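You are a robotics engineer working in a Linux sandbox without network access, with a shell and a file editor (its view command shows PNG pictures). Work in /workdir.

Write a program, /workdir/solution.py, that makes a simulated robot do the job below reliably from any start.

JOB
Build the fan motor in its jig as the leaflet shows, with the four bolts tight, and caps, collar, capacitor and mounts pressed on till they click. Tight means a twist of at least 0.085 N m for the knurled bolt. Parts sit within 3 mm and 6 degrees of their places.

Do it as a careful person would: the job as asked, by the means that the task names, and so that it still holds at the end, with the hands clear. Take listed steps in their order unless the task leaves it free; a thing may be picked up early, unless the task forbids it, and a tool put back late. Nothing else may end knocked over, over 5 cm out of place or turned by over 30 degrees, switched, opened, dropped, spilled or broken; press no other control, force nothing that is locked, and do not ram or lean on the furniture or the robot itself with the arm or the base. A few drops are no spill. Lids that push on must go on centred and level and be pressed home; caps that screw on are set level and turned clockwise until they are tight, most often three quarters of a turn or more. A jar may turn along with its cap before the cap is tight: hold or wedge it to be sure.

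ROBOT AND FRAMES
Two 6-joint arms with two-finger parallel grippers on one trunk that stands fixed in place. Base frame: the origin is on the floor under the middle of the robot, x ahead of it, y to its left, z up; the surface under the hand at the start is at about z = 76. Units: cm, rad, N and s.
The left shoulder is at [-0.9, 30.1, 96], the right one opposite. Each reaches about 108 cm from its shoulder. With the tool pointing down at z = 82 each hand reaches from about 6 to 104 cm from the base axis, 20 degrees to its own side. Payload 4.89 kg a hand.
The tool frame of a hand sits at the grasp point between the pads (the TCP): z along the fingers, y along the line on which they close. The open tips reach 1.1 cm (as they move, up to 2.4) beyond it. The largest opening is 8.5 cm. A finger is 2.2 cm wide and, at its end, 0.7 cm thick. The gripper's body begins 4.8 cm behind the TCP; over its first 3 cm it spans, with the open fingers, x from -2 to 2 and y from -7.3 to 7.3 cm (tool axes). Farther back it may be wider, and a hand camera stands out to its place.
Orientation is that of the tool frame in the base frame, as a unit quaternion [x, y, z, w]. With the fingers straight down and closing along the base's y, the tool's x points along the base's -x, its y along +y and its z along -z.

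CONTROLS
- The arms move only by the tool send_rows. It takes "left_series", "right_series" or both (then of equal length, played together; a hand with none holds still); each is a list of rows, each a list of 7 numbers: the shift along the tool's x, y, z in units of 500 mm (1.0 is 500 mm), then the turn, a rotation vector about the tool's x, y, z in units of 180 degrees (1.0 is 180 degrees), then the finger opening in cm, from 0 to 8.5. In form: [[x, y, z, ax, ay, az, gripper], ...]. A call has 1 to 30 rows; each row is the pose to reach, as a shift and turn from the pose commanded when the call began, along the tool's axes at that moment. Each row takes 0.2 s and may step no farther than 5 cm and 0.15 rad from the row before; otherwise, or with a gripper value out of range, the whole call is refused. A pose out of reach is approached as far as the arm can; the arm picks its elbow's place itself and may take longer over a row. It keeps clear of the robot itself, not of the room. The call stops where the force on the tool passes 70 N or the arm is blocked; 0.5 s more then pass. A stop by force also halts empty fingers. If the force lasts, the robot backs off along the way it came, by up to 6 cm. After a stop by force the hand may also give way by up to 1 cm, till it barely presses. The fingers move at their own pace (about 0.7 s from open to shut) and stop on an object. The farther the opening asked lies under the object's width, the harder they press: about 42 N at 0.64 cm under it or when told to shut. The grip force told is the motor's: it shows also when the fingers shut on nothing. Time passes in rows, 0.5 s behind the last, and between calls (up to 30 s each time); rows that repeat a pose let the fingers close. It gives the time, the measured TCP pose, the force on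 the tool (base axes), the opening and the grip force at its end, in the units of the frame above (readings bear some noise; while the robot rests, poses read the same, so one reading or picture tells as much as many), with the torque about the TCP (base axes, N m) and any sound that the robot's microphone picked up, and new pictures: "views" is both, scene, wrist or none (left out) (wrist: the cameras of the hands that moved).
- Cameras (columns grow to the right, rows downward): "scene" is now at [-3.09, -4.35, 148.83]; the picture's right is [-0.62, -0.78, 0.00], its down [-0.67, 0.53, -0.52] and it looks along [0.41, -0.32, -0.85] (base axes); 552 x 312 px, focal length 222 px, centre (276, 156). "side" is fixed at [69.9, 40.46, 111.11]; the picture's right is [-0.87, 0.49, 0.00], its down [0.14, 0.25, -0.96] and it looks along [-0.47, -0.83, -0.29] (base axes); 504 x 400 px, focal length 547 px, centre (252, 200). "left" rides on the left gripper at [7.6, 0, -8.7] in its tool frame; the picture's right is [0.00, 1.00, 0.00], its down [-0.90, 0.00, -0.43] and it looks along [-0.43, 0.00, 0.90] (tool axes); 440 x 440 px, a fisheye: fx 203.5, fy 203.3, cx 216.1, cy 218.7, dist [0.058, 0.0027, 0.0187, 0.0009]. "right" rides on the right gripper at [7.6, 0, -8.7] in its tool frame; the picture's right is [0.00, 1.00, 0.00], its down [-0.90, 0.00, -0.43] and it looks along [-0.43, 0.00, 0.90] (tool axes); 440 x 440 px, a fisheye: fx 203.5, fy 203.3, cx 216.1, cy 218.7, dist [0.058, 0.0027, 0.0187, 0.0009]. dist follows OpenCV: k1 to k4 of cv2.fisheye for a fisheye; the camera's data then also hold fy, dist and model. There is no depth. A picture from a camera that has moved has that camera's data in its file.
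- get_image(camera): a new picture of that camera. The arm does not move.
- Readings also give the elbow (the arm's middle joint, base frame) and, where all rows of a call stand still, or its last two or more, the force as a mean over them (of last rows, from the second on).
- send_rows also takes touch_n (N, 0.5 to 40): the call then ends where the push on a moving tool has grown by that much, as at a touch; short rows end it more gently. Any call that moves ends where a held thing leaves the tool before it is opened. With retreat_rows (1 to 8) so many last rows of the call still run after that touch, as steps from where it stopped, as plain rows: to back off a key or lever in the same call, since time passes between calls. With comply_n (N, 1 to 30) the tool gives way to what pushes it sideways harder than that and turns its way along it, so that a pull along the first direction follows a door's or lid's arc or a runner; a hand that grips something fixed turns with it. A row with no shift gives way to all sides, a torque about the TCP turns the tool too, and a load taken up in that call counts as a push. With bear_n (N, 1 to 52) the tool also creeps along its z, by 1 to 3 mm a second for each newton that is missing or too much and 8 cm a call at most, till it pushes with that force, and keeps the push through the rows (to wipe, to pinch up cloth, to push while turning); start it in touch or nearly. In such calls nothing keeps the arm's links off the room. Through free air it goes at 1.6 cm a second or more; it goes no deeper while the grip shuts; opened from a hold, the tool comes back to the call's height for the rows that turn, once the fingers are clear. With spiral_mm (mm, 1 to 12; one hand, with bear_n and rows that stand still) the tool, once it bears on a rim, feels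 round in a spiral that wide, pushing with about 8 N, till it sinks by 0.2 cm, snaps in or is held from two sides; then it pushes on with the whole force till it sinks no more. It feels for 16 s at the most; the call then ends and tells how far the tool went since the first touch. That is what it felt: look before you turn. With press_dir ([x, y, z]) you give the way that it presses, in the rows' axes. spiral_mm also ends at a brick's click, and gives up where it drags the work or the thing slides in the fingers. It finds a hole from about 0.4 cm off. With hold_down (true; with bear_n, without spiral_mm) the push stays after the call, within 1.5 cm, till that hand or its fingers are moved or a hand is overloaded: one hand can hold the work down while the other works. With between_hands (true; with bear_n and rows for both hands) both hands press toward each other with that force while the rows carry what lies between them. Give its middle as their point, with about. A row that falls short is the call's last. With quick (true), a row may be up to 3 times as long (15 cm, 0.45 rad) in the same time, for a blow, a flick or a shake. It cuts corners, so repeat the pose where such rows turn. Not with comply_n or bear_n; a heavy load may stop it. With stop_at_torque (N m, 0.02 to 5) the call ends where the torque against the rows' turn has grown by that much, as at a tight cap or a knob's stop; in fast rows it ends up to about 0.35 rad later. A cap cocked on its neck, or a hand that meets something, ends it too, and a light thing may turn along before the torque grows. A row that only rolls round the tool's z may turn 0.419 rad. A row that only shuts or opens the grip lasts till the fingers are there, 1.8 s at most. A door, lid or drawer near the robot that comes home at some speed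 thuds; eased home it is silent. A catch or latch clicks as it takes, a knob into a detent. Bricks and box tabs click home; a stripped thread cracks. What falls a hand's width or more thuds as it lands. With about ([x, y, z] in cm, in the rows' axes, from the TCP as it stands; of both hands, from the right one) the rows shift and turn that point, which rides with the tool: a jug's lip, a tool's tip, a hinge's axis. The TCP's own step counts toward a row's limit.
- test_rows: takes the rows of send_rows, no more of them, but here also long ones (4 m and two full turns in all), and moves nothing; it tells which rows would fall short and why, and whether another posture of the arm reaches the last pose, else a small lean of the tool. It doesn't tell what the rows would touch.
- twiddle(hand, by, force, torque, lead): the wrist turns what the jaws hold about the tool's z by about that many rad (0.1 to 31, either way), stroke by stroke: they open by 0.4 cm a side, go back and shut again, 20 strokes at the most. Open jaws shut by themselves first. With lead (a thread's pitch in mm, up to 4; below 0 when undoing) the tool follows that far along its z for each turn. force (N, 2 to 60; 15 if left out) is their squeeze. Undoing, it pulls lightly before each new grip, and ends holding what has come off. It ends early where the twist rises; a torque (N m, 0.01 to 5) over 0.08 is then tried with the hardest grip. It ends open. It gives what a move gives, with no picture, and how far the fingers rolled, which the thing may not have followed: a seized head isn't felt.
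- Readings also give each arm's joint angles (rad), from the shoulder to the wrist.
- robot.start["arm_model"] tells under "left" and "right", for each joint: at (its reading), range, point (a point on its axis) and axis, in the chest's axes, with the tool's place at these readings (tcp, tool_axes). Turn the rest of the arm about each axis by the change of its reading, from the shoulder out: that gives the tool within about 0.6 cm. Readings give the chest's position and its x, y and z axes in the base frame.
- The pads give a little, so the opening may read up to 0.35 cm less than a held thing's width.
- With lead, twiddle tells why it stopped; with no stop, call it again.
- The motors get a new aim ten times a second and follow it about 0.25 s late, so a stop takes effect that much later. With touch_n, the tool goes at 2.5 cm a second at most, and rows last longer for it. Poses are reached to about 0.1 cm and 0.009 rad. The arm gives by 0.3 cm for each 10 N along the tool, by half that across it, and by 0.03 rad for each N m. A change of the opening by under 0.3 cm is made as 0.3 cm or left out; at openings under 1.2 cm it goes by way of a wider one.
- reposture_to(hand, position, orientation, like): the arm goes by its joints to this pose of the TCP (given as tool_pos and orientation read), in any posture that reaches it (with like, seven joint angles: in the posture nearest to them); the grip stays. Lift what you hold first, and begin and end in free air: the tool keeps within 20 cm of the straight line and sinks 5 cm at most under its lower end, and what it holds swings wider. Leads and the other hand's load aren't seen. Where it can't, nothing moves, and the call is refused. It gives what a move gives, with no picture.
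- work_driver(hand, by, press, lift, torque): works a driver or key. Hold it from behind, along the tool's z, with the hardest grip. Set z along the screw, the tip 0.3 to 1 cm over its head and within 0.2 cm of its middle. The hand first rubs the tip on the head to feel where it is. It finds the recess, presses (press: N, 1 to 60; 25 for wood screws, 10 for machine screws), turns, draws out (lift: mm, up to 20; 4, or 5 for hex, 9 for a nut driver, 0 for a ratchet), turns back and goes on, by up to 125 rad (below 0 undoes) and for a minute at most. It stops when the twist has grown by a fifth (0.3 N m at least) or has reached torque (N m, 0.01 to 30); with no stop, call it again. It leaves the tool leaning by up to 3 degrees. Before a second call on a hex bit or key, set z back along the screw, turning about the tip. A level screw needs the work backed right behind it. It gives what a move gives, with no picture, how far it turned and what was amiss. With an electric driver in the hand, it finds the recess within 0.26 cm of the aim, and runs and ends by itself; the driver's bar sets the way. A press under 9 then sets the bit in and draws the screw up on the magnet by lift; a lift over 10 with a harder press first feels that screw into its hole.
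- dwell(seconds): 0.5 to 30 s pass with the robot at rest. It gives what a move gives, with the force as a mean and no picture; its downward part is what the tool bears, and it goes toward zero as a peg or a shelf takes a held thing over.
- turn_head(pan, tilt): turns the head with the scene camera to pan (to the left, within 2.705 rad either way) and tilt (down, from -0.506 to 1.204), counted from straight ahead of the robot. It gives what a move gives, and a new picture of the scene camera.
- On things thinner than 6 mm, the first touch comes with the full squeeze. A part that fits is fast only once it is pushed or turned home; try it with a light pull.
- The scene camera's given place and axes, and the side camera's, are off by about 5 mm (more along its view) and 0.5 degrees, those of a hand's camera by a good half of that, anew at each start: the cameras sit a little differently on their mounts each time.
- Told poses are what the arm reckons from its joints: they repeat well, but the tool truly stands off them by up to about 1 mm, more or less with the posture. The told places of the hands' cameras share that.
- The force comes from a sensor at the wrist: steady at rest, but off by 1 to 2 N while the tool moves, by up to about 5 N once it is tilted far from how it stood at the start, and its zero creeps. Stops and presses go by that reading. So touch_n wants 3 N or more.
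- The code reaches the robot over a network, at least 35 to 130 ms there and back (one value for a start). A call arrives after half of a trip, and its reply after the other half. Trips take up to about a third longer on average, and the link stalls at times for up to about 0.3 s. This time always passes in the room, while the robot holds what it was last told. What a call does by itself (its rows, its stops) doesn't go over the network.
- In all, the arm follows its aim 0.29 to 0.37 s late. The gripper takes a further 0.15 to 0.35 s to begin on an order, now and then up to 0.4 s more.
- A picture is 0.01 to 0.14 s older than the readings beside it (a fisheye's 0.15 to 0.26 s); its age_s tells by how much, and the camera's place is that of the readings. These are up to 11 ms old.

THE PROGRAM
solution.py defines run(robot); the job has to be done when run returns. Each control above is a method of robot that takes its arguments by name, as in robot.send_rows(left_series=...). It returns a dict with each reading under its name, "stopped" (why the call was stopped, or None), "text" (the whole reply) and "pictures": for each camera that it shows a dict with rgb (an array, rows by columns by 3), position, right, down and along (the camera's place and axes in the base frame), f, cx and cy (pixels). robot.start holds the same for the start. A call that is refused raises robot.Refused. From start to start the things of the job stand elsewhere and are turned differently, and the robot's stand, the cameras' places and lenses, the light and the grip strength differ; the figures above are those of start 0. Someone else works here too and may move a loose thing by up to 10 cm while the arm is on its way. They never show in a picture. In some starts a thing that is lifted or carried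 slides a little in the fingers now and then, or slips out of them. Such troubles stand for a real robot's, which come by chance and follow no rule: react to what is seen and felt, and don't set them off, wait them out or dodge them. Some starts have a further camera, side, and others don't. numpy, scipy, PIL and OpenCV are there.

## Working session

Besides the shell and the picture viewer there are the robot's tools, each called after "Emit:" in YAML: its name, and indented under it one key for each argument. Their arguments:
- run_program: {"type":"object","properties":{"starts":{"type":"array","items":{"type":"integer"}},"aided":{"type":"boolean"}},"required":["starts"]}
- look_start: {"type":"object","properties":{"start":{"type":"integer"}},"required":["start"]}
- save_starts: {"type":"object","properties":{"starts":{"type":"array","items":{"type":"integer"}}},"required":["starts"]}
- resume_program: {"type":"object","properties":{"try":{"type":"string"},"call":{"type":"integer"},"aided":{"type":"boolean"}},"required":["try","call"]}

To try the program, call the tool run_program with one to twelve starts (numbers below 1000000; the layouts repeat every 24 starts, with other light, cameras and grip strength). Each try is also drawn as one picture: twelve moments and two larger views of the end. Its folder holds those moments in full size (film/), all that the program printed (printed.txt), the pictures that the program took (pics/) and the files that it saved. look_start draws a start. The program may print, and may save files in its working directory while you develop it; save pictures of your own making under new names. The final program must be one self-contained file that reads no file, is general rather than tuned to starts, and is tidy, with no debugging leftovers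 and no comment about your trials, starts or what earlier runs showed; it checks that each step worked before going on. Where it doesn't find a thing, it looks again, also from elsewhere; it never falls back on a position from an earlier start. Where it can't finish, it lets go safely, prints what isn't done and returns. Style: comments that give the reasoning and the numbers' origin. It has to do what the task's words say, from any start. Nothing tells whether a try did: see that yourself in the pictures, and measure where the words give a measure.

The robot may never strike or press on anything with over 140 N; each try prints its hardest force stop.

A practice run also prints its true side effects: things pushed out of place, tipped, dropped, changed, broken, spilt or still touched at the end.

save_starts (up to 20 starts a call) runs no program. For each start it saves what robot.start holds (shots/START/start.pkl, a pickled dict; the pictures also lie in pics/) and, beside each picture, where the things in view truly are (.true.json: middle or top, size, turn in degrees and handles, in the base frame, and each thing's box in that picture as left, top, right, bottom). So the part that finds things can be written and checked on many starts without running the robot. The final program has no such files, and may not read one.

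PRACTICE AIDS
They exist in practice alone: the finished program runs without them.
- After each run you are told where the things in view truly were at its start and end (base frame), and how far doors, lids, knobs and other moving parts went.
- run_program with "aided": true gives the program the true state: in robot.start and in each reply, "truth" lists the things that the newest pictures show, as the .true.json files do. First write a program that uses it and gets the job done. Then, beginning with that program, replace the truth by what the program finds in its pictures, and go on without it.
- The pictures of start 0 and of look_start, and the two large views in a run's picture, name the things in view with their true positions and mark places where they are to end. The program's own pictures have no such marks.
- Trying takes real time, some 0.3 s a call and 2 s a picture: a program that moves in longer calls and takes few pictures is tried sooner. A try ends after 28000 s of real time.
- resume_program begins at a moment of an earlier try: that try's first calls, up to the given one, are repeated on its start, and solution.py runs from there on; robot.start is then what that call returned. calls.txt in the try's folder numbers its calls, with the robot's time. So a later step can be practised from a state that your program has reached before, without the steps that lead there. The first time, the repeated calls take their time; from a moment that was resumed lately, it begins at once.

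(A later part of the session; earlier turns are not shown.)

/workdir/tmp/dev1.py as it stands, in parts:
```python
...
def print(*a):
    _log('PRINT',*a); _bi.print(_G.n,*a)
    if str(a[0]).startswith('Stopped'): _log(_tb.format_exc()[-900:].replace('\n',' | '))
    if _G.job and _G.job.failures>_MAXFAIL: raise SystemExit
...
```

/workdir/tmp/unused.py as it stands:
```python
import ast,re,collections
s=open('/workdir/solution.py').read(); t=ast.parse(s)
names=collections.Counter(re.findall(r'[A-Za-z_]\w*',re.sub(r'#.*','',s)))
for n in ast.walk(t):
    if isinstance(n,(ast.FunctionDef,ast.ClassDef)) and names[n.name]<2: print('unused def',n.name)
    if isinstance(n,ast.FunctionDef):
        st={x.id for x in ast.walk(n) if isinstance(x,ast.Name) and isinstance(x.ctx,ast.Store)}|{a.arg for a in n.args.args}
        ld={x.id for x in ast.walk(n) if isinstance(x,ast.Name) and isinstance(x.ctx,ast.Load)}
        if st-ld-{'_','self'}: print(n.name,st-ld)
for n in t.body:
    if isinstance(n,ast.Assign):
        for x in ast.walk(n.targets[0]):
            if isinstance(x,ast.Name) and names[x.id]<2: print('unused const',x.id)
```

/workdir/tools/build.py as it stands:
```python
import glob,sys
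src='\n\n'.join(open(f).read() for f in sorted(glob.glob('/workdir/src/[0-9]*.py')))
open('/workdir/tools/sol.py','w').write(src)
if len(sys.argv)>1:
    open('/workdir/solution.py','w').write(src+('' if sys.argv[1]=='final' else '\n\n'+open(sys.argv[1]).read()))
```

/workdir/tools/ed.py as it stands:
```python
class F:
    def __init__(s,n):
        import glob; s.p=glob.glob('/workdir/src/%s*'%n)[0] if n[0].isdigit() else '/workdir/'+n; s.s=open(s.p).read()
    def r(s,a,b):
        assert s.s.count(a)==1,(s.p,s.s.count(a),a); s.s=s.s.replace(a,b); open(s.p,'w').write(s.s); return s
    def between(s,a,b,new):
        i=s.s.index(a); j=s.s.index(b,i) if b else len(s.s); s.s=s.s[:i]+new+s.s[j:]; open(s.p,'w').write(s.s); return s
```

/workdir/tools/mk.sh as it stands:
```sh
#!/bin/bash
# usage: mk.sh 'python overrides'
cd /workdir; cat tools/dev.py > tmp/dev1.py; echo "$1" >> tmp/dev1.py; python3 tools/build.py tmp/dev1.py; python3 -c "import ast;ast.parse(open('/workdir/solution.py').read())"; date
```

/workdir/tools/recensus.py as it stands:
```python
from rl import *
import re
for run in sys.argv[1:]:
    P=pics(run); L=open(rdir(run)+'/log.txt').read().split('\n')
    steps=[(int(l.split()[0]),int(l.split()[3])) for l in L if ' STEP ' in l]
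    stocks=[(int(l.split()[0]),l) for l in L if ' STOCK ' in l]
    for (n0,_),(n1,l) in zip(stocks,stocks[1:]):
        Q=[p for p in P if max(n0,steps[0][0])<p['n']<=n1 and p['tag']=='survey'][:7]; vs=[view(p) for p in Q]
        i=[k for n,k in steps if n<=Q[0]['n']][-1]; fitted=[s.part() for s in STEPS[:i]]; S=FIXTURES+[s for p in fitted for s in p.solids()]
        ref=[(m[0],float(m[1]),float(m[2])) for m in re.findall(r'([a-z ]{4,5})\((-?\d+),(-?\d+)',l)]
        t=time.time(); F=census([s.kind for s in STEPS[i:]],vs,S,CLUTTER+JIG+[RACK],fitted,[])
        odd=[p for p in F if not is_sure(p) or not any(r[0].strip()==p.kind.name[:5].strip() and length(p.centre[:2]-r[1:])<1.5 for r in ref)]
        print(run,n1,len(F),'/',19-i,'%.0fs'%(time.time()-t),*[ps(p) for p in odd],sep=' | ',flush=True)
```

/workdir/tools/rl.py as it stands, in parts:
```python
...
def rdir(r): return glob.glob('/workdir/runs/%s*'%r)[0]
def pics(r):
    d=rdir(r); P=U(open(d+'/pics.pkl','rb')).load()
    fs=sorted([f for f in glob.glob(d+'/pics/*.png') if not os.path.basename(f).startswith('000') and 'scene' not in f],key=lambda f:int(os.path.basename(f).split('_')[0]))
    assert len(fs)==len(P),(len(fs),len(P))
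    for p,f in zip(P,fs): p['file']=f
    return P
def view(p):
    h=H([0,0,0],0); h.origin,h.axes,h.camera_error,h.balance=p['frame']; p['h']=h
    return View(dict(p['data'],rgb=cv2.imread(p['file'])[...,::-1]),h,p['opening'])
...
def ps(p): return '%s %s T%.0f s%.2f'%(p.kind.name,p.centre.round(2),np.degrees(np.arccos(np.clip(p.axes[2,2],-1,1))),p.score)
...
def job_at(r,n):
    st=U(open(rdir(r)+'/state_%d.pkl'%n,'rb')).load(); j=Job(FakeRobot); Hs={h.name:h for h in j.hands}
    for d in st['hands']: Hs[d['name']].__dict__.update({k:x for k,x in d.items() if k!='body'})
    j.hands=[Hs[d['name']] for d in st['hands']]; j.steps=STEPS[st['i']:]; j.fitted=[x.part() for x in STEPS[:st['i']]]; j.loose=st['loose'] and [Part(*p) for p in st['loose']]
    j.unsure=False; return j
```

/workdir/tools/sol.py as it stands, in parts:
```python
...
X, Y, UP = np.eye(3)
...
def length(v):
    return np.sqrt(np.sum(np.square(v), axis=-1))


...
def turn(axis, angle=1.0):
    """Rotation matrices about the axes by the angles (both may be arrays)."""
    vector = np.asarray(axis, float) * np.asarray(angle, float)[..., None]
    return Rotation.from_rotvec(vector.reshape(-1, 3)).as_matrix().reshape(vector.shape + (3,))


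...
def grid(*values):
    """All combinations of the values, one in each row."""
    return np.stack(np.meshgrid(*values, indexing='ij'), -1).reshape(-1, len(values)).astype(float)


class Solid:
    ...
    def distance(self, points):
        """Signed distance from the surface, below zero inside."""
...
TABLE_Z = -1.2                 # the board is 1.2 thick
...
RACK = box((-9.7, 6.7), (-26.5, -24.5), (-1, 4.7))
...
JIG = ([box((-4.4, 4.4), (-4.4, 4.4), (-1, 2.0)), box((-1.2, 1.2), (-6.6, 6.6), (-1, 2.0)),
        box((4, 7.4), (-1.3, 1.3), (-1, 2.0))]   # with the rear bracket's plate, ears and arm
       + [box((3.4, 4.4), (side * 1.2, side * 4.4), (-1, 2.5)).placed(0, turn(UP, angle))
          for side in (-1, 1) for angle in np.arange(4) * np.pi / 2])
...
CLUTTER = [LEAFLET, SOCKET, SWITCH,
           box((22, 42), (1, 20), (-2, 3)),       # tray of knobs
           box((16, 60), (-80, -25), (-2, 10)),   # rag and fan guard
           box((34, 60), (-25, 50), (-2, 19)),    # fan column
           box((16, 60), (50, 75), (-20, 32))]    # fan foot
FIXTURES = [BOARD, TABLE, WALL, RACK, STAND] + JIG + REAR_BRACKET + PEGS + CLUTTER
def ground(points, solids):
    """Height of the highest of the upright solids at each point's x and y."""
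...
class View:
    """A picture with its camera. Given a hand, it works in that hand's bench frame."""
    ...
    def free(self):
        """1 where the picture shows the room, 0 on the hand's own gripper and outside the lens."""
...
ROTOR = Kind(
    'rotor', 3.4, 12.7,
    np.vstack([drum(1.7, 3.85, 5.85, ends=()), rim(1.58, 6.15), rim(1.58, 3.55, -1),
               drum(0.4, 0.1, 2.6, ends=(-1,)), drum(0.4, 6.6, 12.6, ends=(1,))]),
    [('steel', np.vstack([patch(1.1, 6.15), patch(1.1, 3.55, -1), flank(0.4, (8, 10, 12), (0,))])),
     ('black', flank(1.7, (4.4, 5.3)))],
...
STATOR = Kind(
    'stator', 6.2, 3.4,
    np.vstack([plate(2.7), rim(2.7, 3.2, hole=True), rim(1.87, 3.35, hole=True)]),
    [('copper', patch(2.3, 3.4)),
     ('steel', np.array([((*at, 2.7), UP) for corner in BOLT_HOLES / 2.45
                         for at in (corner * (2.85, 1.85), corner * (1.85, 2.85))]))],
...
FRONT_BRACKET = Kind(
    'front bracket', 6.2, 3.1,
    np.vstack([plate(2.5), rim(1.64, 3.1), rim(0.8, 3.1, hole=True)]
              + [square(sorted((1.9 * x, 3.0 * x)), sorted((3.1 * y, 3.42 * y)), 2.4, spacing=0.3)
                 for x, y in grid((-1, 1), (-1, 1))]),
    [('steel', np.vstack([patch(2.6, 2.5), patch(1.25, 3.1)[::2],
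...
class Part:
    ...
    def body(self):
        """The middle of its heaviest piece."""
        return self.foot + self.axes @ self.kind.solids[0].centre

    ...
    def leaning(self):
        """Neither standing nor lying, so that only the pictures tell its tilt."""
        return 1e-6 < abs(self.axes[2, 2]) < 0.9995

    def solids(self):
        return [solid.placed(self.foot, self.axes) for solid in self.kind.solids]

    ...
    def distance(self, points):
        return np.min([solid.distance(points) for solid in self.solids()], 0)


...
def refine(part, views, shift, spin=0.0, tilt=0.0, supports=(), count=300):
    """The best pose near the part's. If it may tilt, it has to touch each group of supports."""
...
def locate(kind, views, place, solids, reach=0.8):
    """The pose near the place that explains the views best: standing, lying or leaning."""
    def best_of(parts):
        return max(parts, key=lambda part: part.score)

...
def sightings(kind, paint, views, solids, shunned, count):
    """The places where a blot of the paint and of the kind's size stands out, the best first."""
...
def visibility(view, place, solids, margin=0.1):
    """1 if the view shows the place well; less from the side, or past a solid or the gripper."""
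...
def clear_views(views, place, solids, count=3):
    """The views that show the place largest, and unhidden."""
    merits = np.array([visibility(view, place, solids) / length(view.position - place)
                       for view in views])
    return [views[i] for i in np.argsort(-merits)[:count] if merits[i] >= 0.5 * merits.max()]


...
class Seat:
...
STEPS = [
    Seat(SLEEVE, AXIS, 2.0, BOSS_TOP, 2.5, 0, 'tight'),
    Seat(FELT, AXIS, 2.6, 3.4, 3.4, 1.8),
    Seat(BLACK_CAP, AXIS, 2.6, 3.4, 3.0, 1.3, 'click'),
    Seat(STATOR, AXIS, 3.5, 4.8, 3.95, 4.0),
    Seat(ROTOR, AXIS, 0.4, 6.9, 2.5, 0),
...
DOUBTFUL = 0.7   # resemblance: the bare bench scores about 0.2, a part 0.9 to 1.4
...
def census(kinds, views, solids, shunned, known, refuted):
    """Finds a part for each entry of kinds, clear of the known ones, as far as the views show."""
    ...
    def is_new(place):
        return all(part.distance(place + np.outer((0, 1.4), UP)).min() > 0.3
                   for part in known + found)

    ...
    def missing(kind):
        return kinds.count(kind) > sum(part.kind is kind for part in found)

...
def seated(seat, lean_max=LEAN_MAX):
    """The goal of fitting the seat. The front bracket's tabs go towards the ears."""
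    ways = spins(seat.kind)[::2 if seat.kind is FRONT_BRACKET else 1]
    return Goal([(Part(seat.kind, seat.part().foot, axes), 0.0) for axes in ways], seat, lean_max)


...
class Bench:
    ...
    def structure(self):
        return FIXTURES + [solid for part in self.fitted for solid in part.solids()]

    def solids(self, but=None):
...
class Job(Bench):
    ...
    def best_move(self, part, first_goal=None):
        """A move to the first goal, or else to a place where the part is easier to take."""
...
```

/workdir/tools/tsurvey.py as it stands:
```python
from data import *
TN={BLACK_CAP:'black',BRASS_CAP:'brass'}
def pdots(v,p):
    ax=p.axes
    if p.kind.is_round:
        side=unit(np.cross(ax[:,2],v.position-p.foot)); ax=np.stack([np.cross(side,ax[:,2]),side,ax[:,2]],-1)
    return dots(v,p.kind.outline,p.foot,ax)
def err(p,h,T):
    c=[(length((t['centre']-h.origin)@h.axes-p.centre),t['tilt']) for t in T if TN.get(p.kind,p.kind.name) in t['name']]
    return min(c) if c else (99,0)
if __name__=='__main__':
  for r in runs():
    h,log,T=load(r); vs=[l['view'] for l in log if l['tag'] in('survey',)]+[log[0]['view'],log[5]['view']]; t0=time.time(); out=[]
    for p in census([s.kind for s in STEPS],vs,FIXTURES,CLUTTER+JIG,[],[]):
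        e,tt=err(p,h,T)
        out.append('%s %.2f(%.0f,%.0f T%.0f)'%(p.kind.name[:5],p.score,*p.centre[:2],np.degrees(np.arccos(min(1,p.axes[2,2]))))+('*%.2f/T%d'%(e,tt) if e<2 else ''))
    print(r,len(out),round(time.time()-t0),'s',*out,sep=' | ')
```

View /workdir/tmp/m.png

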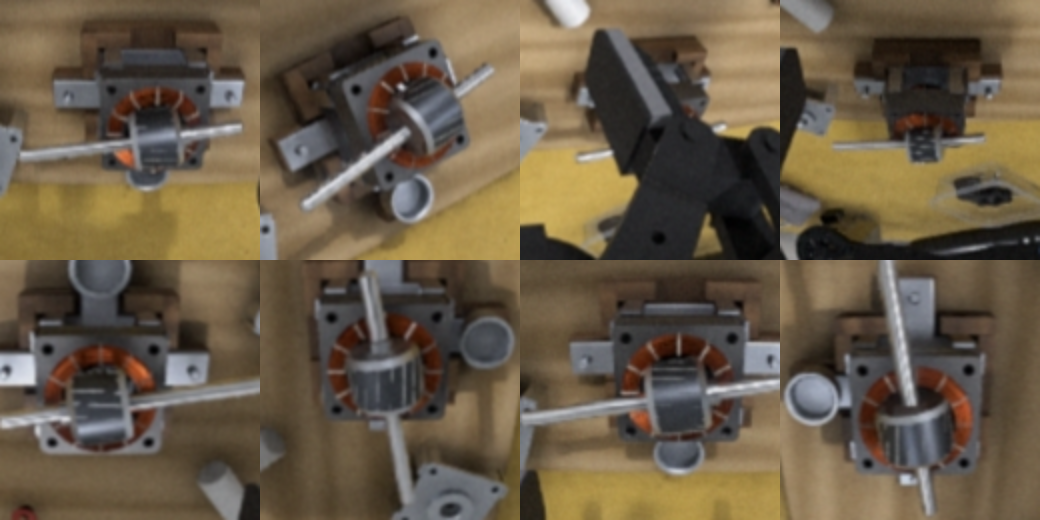

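```bash
cd /workdir && cat > tmp/e4.py <<'E'
from ed import F
f=F('45')
f.r('''        if leaning.score > best.score and off > 0.3:
            best = leaning
''','''        if leaning.score > best.score and off > 0.3:
            best = leaning
    if size > 4 and ground(place[None], JIG)[0] > 0:
        # What has dropped onto the motor may hang in its hollows in any way. Only a large part's
        # outline is telling enough for a fit that is wholly free.
        tries = [refine(part, views, 1.5, 0.3, 0.5, count=1500)
                 for part in sorted(found, key=lambda part: -part.score)[:4]]
        hanging = refine(best_of(tries), views, 0.3, 0.1, 0.1)
        hanging.score -= 0.06
        best = best_of([best, hanging])
''')
E
./py tmp/e4.py && python3 tools/build.py && cat > tmp/q6.py <<'E'
from rl import *
r='042_start243'; P=pics(r); j=job_at(r,152) if os.path.exists(rdir(r)+'/state_152.pkl') else job_at(r,max(int(f.split('_')[-1][:-4]) for f in glob.glob(rdir(r)+'/state_*.pkl')))
h=j.hands[0]; print('true',((np.array([66.7,10.8,84.5])-h.origin)@h.axes).round(2))
S=j.structure()
for a,b in ((165,199),(199,232),(232,268)):
    views=[view(p) for p in P if a<p['n']<b]
    for paint in ('steel','black','white'):
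        print(paint,[tuple(x[:2].round(1).tolist()) for x in sightings(ROTOR,paint,views,S,CLUTTER,7) if length(x[:2])<9])
    for place in ([0,0,6.9],[1,1,6.9]):
        place=np.array(place,float); t0=time.process_time()
        ch=clear_views(views,place+0.7*UP,S); print(len(ch),ps(locate(ROTOR,ch,place,S)),round(time.process_time()-t0,1))
E
./py tmp/q6.py
```

```text
true [ 0.34 -1.51  7.33]
steel []
black [(4.5, 0.0), (-0.2, 0.0)]
white []
3 rotor [ 0.28 -1.57  7.28] T90 s0.93 2.4
3 rotor [ 0.27 -1.58  7.22] T89 s0.88 3.7
steel []
black [(4.8, -0.2)]
white []
3 rotor [ 0.29 -1.6   7.17] T89 s0.91 2.5
3 rotor [ 0.29 -1.57  7.17] T89 s0.92 3.8
steel []
black [(4.8, -0.2)]
white []
3 rotor [ 0.31 -1.56  7.24] T89 s0.96 2.5
3 rotor [ 0.3  -1.56  7.25] T89 s0.96 3.7
```

```bash
cd /workdir && for d in runs/03[4-9]* runs/04*; do awk -v n=$(basename $d) '$3=="STEP"{s=$5} $3=="w"{t=$2;c=$1} /PRINT.*(left the tool|has slipped)/{print substr(s,1,5), $1-c-1 "c", $2-t "s;"}' $d/log.txt; done | tr '\n' ' '; echo; tools/S 4 042_start260 . 140 | grep -v STOCK | head -32 | sed 's/  */ /g'; tools/C 042_start247 612 637 120
```

```text
bolt 1c 4s; felt 8c 13s; felt 8c 15s; felt 24c 38s; rubbe 1c 4s; rubbe 1c 3s; rotor 1c 3s; felt 1c 4s; felt 1c 4s; front 20c 49s; sleev 1c 4s; felt 11c 24s; bolt 1c 4s; bolt 1c 3s; stato 1c 3s; front 22c 60s; felt 1c 4s; felt 14c 24s; felt 27c 43s; rotor 1c 3s; stato 1c 3s; front 1c 3s; felt 1c 2s; felt 1c 2s; front 1c 3s; capac 1c 3s; bolt 1c 6s; bolt 1c 6s; bolt 2c 7s; bolt 2c 6s; bolt 1c 3s; bolt 2c 7s; capac 1c 6s; nylon 2c 11s; sleev 1c 3s; bolt 2c 4s; sleev 2c 11s; sleev 1c 6s; front 20c 52s; sleev 2c 6s; felt 1c 3s; black 1c 5s; rubbe 2c 12s; rotor 2c 7s; sleev 2c 6s; rubbe 1c 7s; 
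== 042_start260
181 375 exam rotor [10.01 14.78 5.15] T0 s0.96 
181 375 pick left c0.0 L0/0 op1.0 held [0. 0. 9.79] to [0. 0. 0.4] T0
187 387 w 0.76 18.6 miss [-0.01 0. -0.01]
190 395 touch True foot [0.02 0.14 8.02] [ 0.99 1.13 -1.8 ] 0.84
195 405 touch True foot [ 1.57 24.95 2.27] [ 0.28 0.42 -2.2 ] 0.76
196 407 bear (10, 0) [ 1.67 24.81 12.07] [-0.08 -0.74 7.53] 0.76
198 409 touch True foot [ 1.72 24.76 2.26] [ 0.07 0.07 -0.5 ] 0.76
199 426 send_rows {'bear_n': 10, 'spiral_mm': 3} the left tool went since the first touch: [-0.18, 0.12, -0.12]
199 426 bear (10, 3) [ 1.62 24.97 11.93] [ 0.2 -0.74 5.82] 0.76
201 428 touch True foot [ 1.69 24.95 2.13] [ 0.49 -0.21 0.3 ] 0.76
202 446 send_rows {'bear_n': 10, 'spiral_mm': 4} the left tool went since the first touch: [0.2, 0.25, -0.16]
202 446 bear (10, 4) [ 1.95 24.96 11.78] [ 0.14 -0.55 5.89] 0.76
204 448 touch True foot [ 1.94 24.97 1.97] [-0.28 -0.28 -0.3 ] 0.76
205 465 send_rows {'bear_n': 10, 'spiral_mm': 4} the left tool went since the first touch: [0.14, -0.07, -0.2]
205 465 bear (10, 4) [ 2.01 24.77 11.54] [-0.59 -0.66 5.84] 0.76
207 467 touch True foot [ 1.98 24.77 1.74] [ 0.21 -0.64 -0.2 ] 0.76
209 470 PRINT Trying again: the rotor does not go down to its place.
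223 498 REFIT True [-0.018, -0.025, 0.0] 0.0009
225 502 exam REFUTED rotor [ 1.6 25. 6.45] T0 s0.00
225 502 PRINT Trying again: the rotor is no longer where it was seen.
245 555 exam capacitor [-16.1 2.89 1.2 ] T90 s1.00 
251 570 exam rotor [ 0.74 37.53 0.5 ] T90 s0.94 
257 582 exam rotor [ 0.74 37.52 0.5 ] T90 s0.95 
257 582 pick left c3.6 L61/30 op1.0 held [3.88 0. 6.11] to [ 1.6 25. 0.1] T0
263 601 w 0.81 37.1 miss [ 0.01 0. -0.01]
266 617 touch True foot [ 1.61 24.89 0.22] [0.21 0.49 0.6 ] 0.81
271 624 exam rotor [ 1.57 24.9 6.45] T0 s0.86 
271 624 pick left c0.1 L0/0 op1.0 held [0. 0. 7.32] to [0. 0. 0.4] T0
277 637 w 0.81 37.1 miss [0.01 0. 0.01]
281 651 touch False foot [-0.01 -0.02 0.29] [1.2 0.21 1.2 ] 0.81
285 657 touch True tips [-0.02 0.01 13.08] [0.21 0.92 0.2 ] 0.0
615 w 1.44 14.2 miss [-0.04 0. -0.02]
618 touch True foot [0.05 5.35 2.95] [0.07 1.06 1.4 ] 1.56
619 bear (10, 0) [0.07 6.12 3.06] [-0.19 1.58 8.71] 1.56
621 touch True foot [0.07 5.31 2.95] [0.14 1.13 1.9 ] 1.56
622 send_rows {'bear_n': 10, 'spiral_mm': 3} the right tool went since the first touch: [-0.07, 0.12, 0.0] stop
622 bear (10, 3) [0.08 6.21 3.07] [-0.98 2.18 8.44] 1.56
624 touch True foot [0.1 5.4 2.95] [0.14 0.85 1.2 ] 1.56
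625 send_rows {'bear_n': 10, 'spiral_mm': 4} the right tool went since the first touch: [-0.09, -0.23, 0.0] sto
625 bear (10, 4) [-0.09 6.08 3.07] [-0.87 0.65 8.03] 1.56
627 touch True foot [-0.05 5.28 2.94] [-0.14 1.27 1. ] 1.56
628 send_rows {'bear_n': 10, 'spiral_mm': 4} the right tool went since the first touch: [0.06, 0.21, 0.0] stopp
628 bear (10, 4) [0.14 6.15 3.04] [-1.17 1.98 8.4 ] 1.56
630 touch True foot [0.16 5.34 2.95] [0.22 1.06 1.4 ] 1.56
635 touch True foot [-15.13 -4.03 0.82] [-0.07 1.2 1. ] 1.56
637 PRINT Trying again: the rubber mount does not go down to its place.
```

```bash
cd /workdir && cat > tmp/e5.py <<'E'
from ed import F
f=F('45')
f.r('''    if size > 4 and ground(place[None], JIG)[0] > 0:
        # What has dropped onto the motor may hang in its hollows in any way. Only a large part's
        # outline is telling enough for a fit that is wholly free.
''','''    if size > TELLING_SIZE and ground(place[None], JIG)[0] > 0:
        # What has dropped onto the motor may hang in its hollows in any way.
''')
f.r('''LYING = turn(Y, np.pi / 2)   # the axes of a part on its side
''','''LYING = turn(Y, np.pi / 2)   # the axes of a part on its side
TELLING_SIZE = 4             # a smaller outline, turned freely, fits somewhere on the motor itself
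''')
f=F('55')
f.between('''        for paint in (kind.patches[0][0], *kind.also_shows):''','''    def missing(''','''        for place in filter(lambda place: is_new(place + 0.7 * UP), places(kind)):
            hiding = solids + [solid for part in known + found for solid in part.solids()]
            chosen = clear_views(views, place + 0.7 * UP, hiding)
            part = locate(kind, chosen, place, solids)
            # In a single view, it may be something else farther up the line of sight.
            if sum(visibility(view, part.body, hiding) > 0.5 for view in chosen) < 2:
                part.score = min(part.score, DOUBTFUL + 0.15)
            if ground(part.body[None], shunned)[0] == TABLE_Z:
                yield part

''')
f.r('''    def candidates(kind):
''','''    def places(kind):
        for paint in (kind.patches[0][0], *kind.also_shows):
            yield from sightings(kind, paint, views, solids, shunned, kinds.count(kind) + 6)
        if max(kind.width, kind.height) > TELLING_SIZE:   # on the motor, no paint stands out
            spots = np.vstack([np.zeros(3), grid((-2, 2), (-2, 2), (0,))])
            spots[:, 2] = ground(spots, solids)
            yield from spots[ground(spots, shunned) == TABLE_Z]

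    def candidates(kind):
''')
f=F('70')
f.r('''            self.loose = found + census(wanted, views, self.structure(), shunned,
                                        found + self.fitted, self.refuted)
''','''            known = found + self.fitted * (wanted != [ROTOR])   # it can sink into the stator
            self.loose = found + census(wanted, views, self.structure(), shunned, known,
                                        self.refuted)
''')
E
./py tmp/e5.py && python3 tools/build.py && cat > tmp/q7.py <<'E'
from rl import *
import itertools,sys
# false fits of the large parts on the motor
for d in sorted(glob.glob('/workdir/runs/039_start*')+glob.glob('/workdir/runs/04[12]_start*'))[int(sys.argv[1])::2]:
    r=os.path.basename(d); P=pics(r)
    if r in ('042_start243','039_start172'): continue
    ns=sorted(int(f.split('_')[-1][:-4]) for f in glob.glob(d+'/state_*.pkl')); done=set()
    for tag,grp in itertools.groupby([p for p in P if p['n']>ns[0]],key=lambda p:p['tag']):
        grp=list(grp)
        if tag!='survey' or len(grp)<5: continue
        k=sum(n<=grp[0]['n'] for n in ns)-1
        if k in done or k<3: continue
        done.add(k); j=job_at(r,ns[k]); S=j.structure(); views=[view(p) for p in grp]
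        kind=[s.kind for s in STEPS[k:]+[STEPS[16]] if max(s.kind.width,s.kind.height)>4][0]
        known=j.fitted*(kind is not ROTOR)
        new=lambda pl: all(p.distance(pl+np.outer((0,1.4),UP)).min()>0.3 for p in known)
        spots=np.vstack([np.zeros(3),grid((-2,2),(-2,2),(0,))]); spots[:,2]=ground(spots,S)
        res=[locate(kind,clear_views(views,pl+0.7*UP,S),pl,S) for pl in spots if new(pl+0.7*UP)]
        res=[p for p in res if new(p.body)]
        print(r[2:3],r[-3:],k,ps(max(res,key=lambda p:p.score)) if res else None,flush=True)
E
(./py tmp/q7.py 0 > tmp/o0 & ./py tmp/q7.py 1 > tmp/o1; wait); cat tmp/o0 tmp/o1 | sort -k3 -n | sed 's/  */ /g'
```

```text
1 237 3 stator [ 0.06 -2.12 3.12] T47 s0.53
1 234 4 rotor [0.74 1.15 0.7 ] T104 s0.71
2 260 4 rotor [-1.28 -0.26 5.9 ] T101 s0.76
2 263 5 front bracket [1.33 1.21 7.64] T35 s0.65
9 208 5 None
9 209 5 None
1 225 7 front bracket [ 1. -1.37 7.76] T27 s0.57
9 193 7 None
1 221 8 bolt [-3.13 -1.31 3.4 ] T140 s0.76
2 257 8 bolt [ 1.96 1.37 -0.49] T76 s0.64
9 208 8 bolt [ 1.99 -3.31 8.53] T55 s0.61
9 199 9 None
9 199 10 bolt [-2.8 3.76 7. ] T48 s0.71
9 208 12 bolt [4.42 2.11 9.98] T133 s0.94
1 222 16 capacitor [ 0.9 4.47 11.8 ] T141 s1.08
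2 259 16 capacitor [-2.74 0.36 9.66] T114 s0.80
9 193 16 capacitor [ 1.35 1.46 10.25] T146 s0.71
9 203 16 capacitor [-2.16 -1.04 8.52] T125 s0.79
2 257 17 capacitor [1.75 1.25 9.92] T143 s0.85
1 221 18 capacitor [ 1.76 -0.59 11.55] T26 s0.97
1 234 18 capacitor [-2.5 -0.82 9.26] T122 s0.72
```

```bash
cd /workdir && cat > tmp/e6.py <<'E'
from ed import F
f=F('45')
f.r('''LYING = turn(Y, np.pi / 2)   # the axes of a part on its side
TELLING_SIZE = 4             # a smaller outline, turned freely, fits somewhere on the motor itself
''','''LARGE = (ROTOR, STATOR, FRONT_BRACKET)   # smaller outlines, turned freely, fit the motor itself
LYING = turn(Y, np.pi / 2)               # the axes of a part on its side
''')
f.r("if size > TELLING_SIZE and ground","if kind in LARGE and ground")
f.r('''        hanging.score -= 0.06
        best = best_of([best, hanging])
''','''        hanging.score -= 0.06
        if hanging.score > best.score and hanging.body[2] > ground(hanging.body[None], solids)[0]:
            best = hanging
''')
F('55').r("if max(kind.width, kind.height) > TELLING_SIZE:   #","if kind in LARGE:   #")
E
./py tmp/e6.py && python3 tools/build.py && cat > tmp/q8.py <<'E'
from rl import *
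r='042_start243'; P=pics(r); n=max(int(f.split('_')[-1][:-4]) for f in glob.glob(rdir(r)+'/state_*.pkl')); j=job_at(r,n); print('state',n)
S=j.structure(); others=[p for p in j.loose if p.kind is not ROTOR]
for a,b in ((165,199),(199,232)):
    views=[view(p) for p in P if a<p['n']<b]; t0=time.process_time()
    f=census([ROTOR],views,S,CLUTTER,others,[]); print([ps(p) for p in f],round(time.process_time()-t0))
    j.loose=others+f; m=j.best_move(f[0],None if f[0].leaning else seated(STEPS[4],0.3))
    print('  move',m and (m.hand.name,round(m.cost,1),m.width,m.end.foot.round(1)))
E
./py tmp/q8.py
```

```text
state 151
['rotor [ 0.28 -1.57  7.28] T90 s0.93'] 20
  move ('right', np.float64(3.5), 0.8, array([ 1.6, 25. ,  0.1]))
['rotor [ 0.3  -1.56  7.16] T89 s0.92'] 19
  move ('right', np.float64(3.5), 0.8, array([ 1.6, 25. ,  0.1]))
```

```bash
cd /workdir && tools/mk.sh '_MAXFAIL=99; _INHAND=False; _RESUME=("042_start243",151,6,165)'
```

```text
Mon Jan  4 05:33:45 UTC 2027
```

Emit:
resume_program:
  try: "042_start243"
  call: 165

```text
start 243: the program ran to its end; ended at 577 s after 94 calls; force stops 0; side effects: none; picture: runs/043_start243/film.png
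truly, at the start (base frame, cm): sleeve bearing middle [58.1, 11.3, 77.9], turned 148.0 degrees; felt ring middle [50.6, 14.5, 78.3], turned -45.0 degrees; stator middle [59.4, 23.2, 78.9], turned 55.0 degrees; rotor middle [50.9, 34.5, 83.5], turned 70.0 degrees; nylon spacer middle [56.6, -1.8, 77.7], turned -92.0 degrees; fibre washer middle [53.0, 7.1, 78.1], turned -45.0 degrees; front bracket middle [77.7, 6.0, 78.7], turned 23.0 degrees; sleeve bearing middle [45.5, 26.2, 77.9], turned 108.0 degrees; felt ring middle [46.3, 18.7, 78.3], turned -45.0 degrees; black bearing cap middle [34.9, 24.3, 77.1], turned 130.0 degrees; knurled bolt middle [77.6, -12.2, 80.3], turned -45.0 degrees; knurled bolt middle [80.8, -9.0, 80.3], turned -45.0 degrees; knurled bolt middle [84.0, -5.8, 80.3], turned -45.0 degrees; knurled bolt middle [87.2, -2.7, 80.3], turned -45.0 degrees; brass bearing cap middle [46.7, 7.8, 77.7], turned 160.0 degrees; shaft collar middle [71.5, -19.3, 77.6], turned -88.0 degrees
truly, at the end (base frame, cm): sleeve bearing middle [65.5, 11.7, 79.9], turned -134.0 degrees; felt ring middle [65.5, 11.7, 80.1], turned -71.0 degrees; stator middle [65.5, 11.6, 82.4], turned 45.0 degrees; rotor middle [65.5, 11.7, 83.9], turned -120.0 degrees; nylon spacer middle [65.4, 11.7, 84.2], turned -107.0 degrees; fibre washer middle [53.0, 7.1, 78.1], turned -45.0 degrees; front bracket middle [77.7, 6.0, 78.7], turned 23.0 degrees; sleeve bearing middle [45.5, 26.2, 77.9], turned 108.0 degrees; felt ring middle [46.3, 18.7, 78.3], turned -45.0 degrees; black bearing cap middle [65.5, 11.7, 80.3], turned -72.0 degrees; knurled bolt middle [77.6, -12.2, 80.3], turned -45.0 degrees; knurled bolt middle [80.8, -9.0, 80.3], turned -45.0 degrees; knurled bolt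 middle [84.0, -5.8, 80.3], turned -45.0 degrees; knurled bolt middle [87.2, -2.6, 80.3], turned -45.0 degrees; brass bearing cap middle [46.7, 7.9, 77.7], turned 160.0 degrees; shaft collar middle [71.5, -19.3, 77.6], turned -88.0 degrees
```

```bash
cd /workdir && rm -rf tmp/src_v5 && cp -r src tmp/src_v5 && python3 tools/build.py && python3 tools/build.py final && wc -l solution.py && python3 tmp/unused.py; awk 'length>100' solution.py; grep -n -i -E "open\(|pickle|truth|debug|start [0-9]|earlier run|trial run" solution.py | head; md5sum solution.py; timeout 500 ./py tools/recensus.py 042_start240 042_start251 042_start263 2>&1 | cut -c1-260 | tail -12
```

```text
2096 solution.py
94f37bb7f612557465acd015e471f015  solution.py
042_start240 | 102 | 17 | / | 17 | 8s
042_start263 | 210 | 14 | / | 14 | 5s
```

```bash
cd /workdir && cat > tmp/q9.py <<'E'
from rl import *
import sys
# first census of each run, with the present code, against what the run itself had recorded
for d in sorted(glob.glob('/workdir/runs/04[12]_start*'))[int(sys.argv[1])::2]:
    r=os.path.basename(d); P=pics(r); n0=min(int(f.split('_')[-1][:-4]) for f in glob.glob(d+'/state_*.pkl')); j=job_at(r,n0); h=j.hands[0]
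    views=[View(dict(p['data'],rgb=cv2.imread(p['file'])[...,::-1]),h,p['opening']) for p in P[:7]]
    f=census([s.kind for s in STEPS],views,FIXTURES,CLUTTER+JIG+[RACK],[],[])
    bad=[ps(p) for p in f if min(length(q.body-p.body) for q in j.loose if q.kind is p.kind)>1]
    print(r[-3:],len(f),*bad,end='; ',flush=True)
E
(./py tmp/q9.py 0 > tmp/o0 2>&1 & ./py tmp/q9.py 1 > tmp/o1 2>&1; wait); cat tmp/o0 tmp/o1
```

```text
218 19; 221 19; 224 19; 226 19; 231 19; 237 19 rotor [20.62 23.17  0.5 ] T90 s0.85; 240 19; 243 19; 251 19; 254 19; 257 19; 260 19; 220 19; 222 19; 225 19; 229 19; 234 19; 238 19; 241 19; 247 19; 252 19; 256 19; 259 19; 263 19 rotor [18.95 18.65  0.5 ] T90 s0.85; 
```

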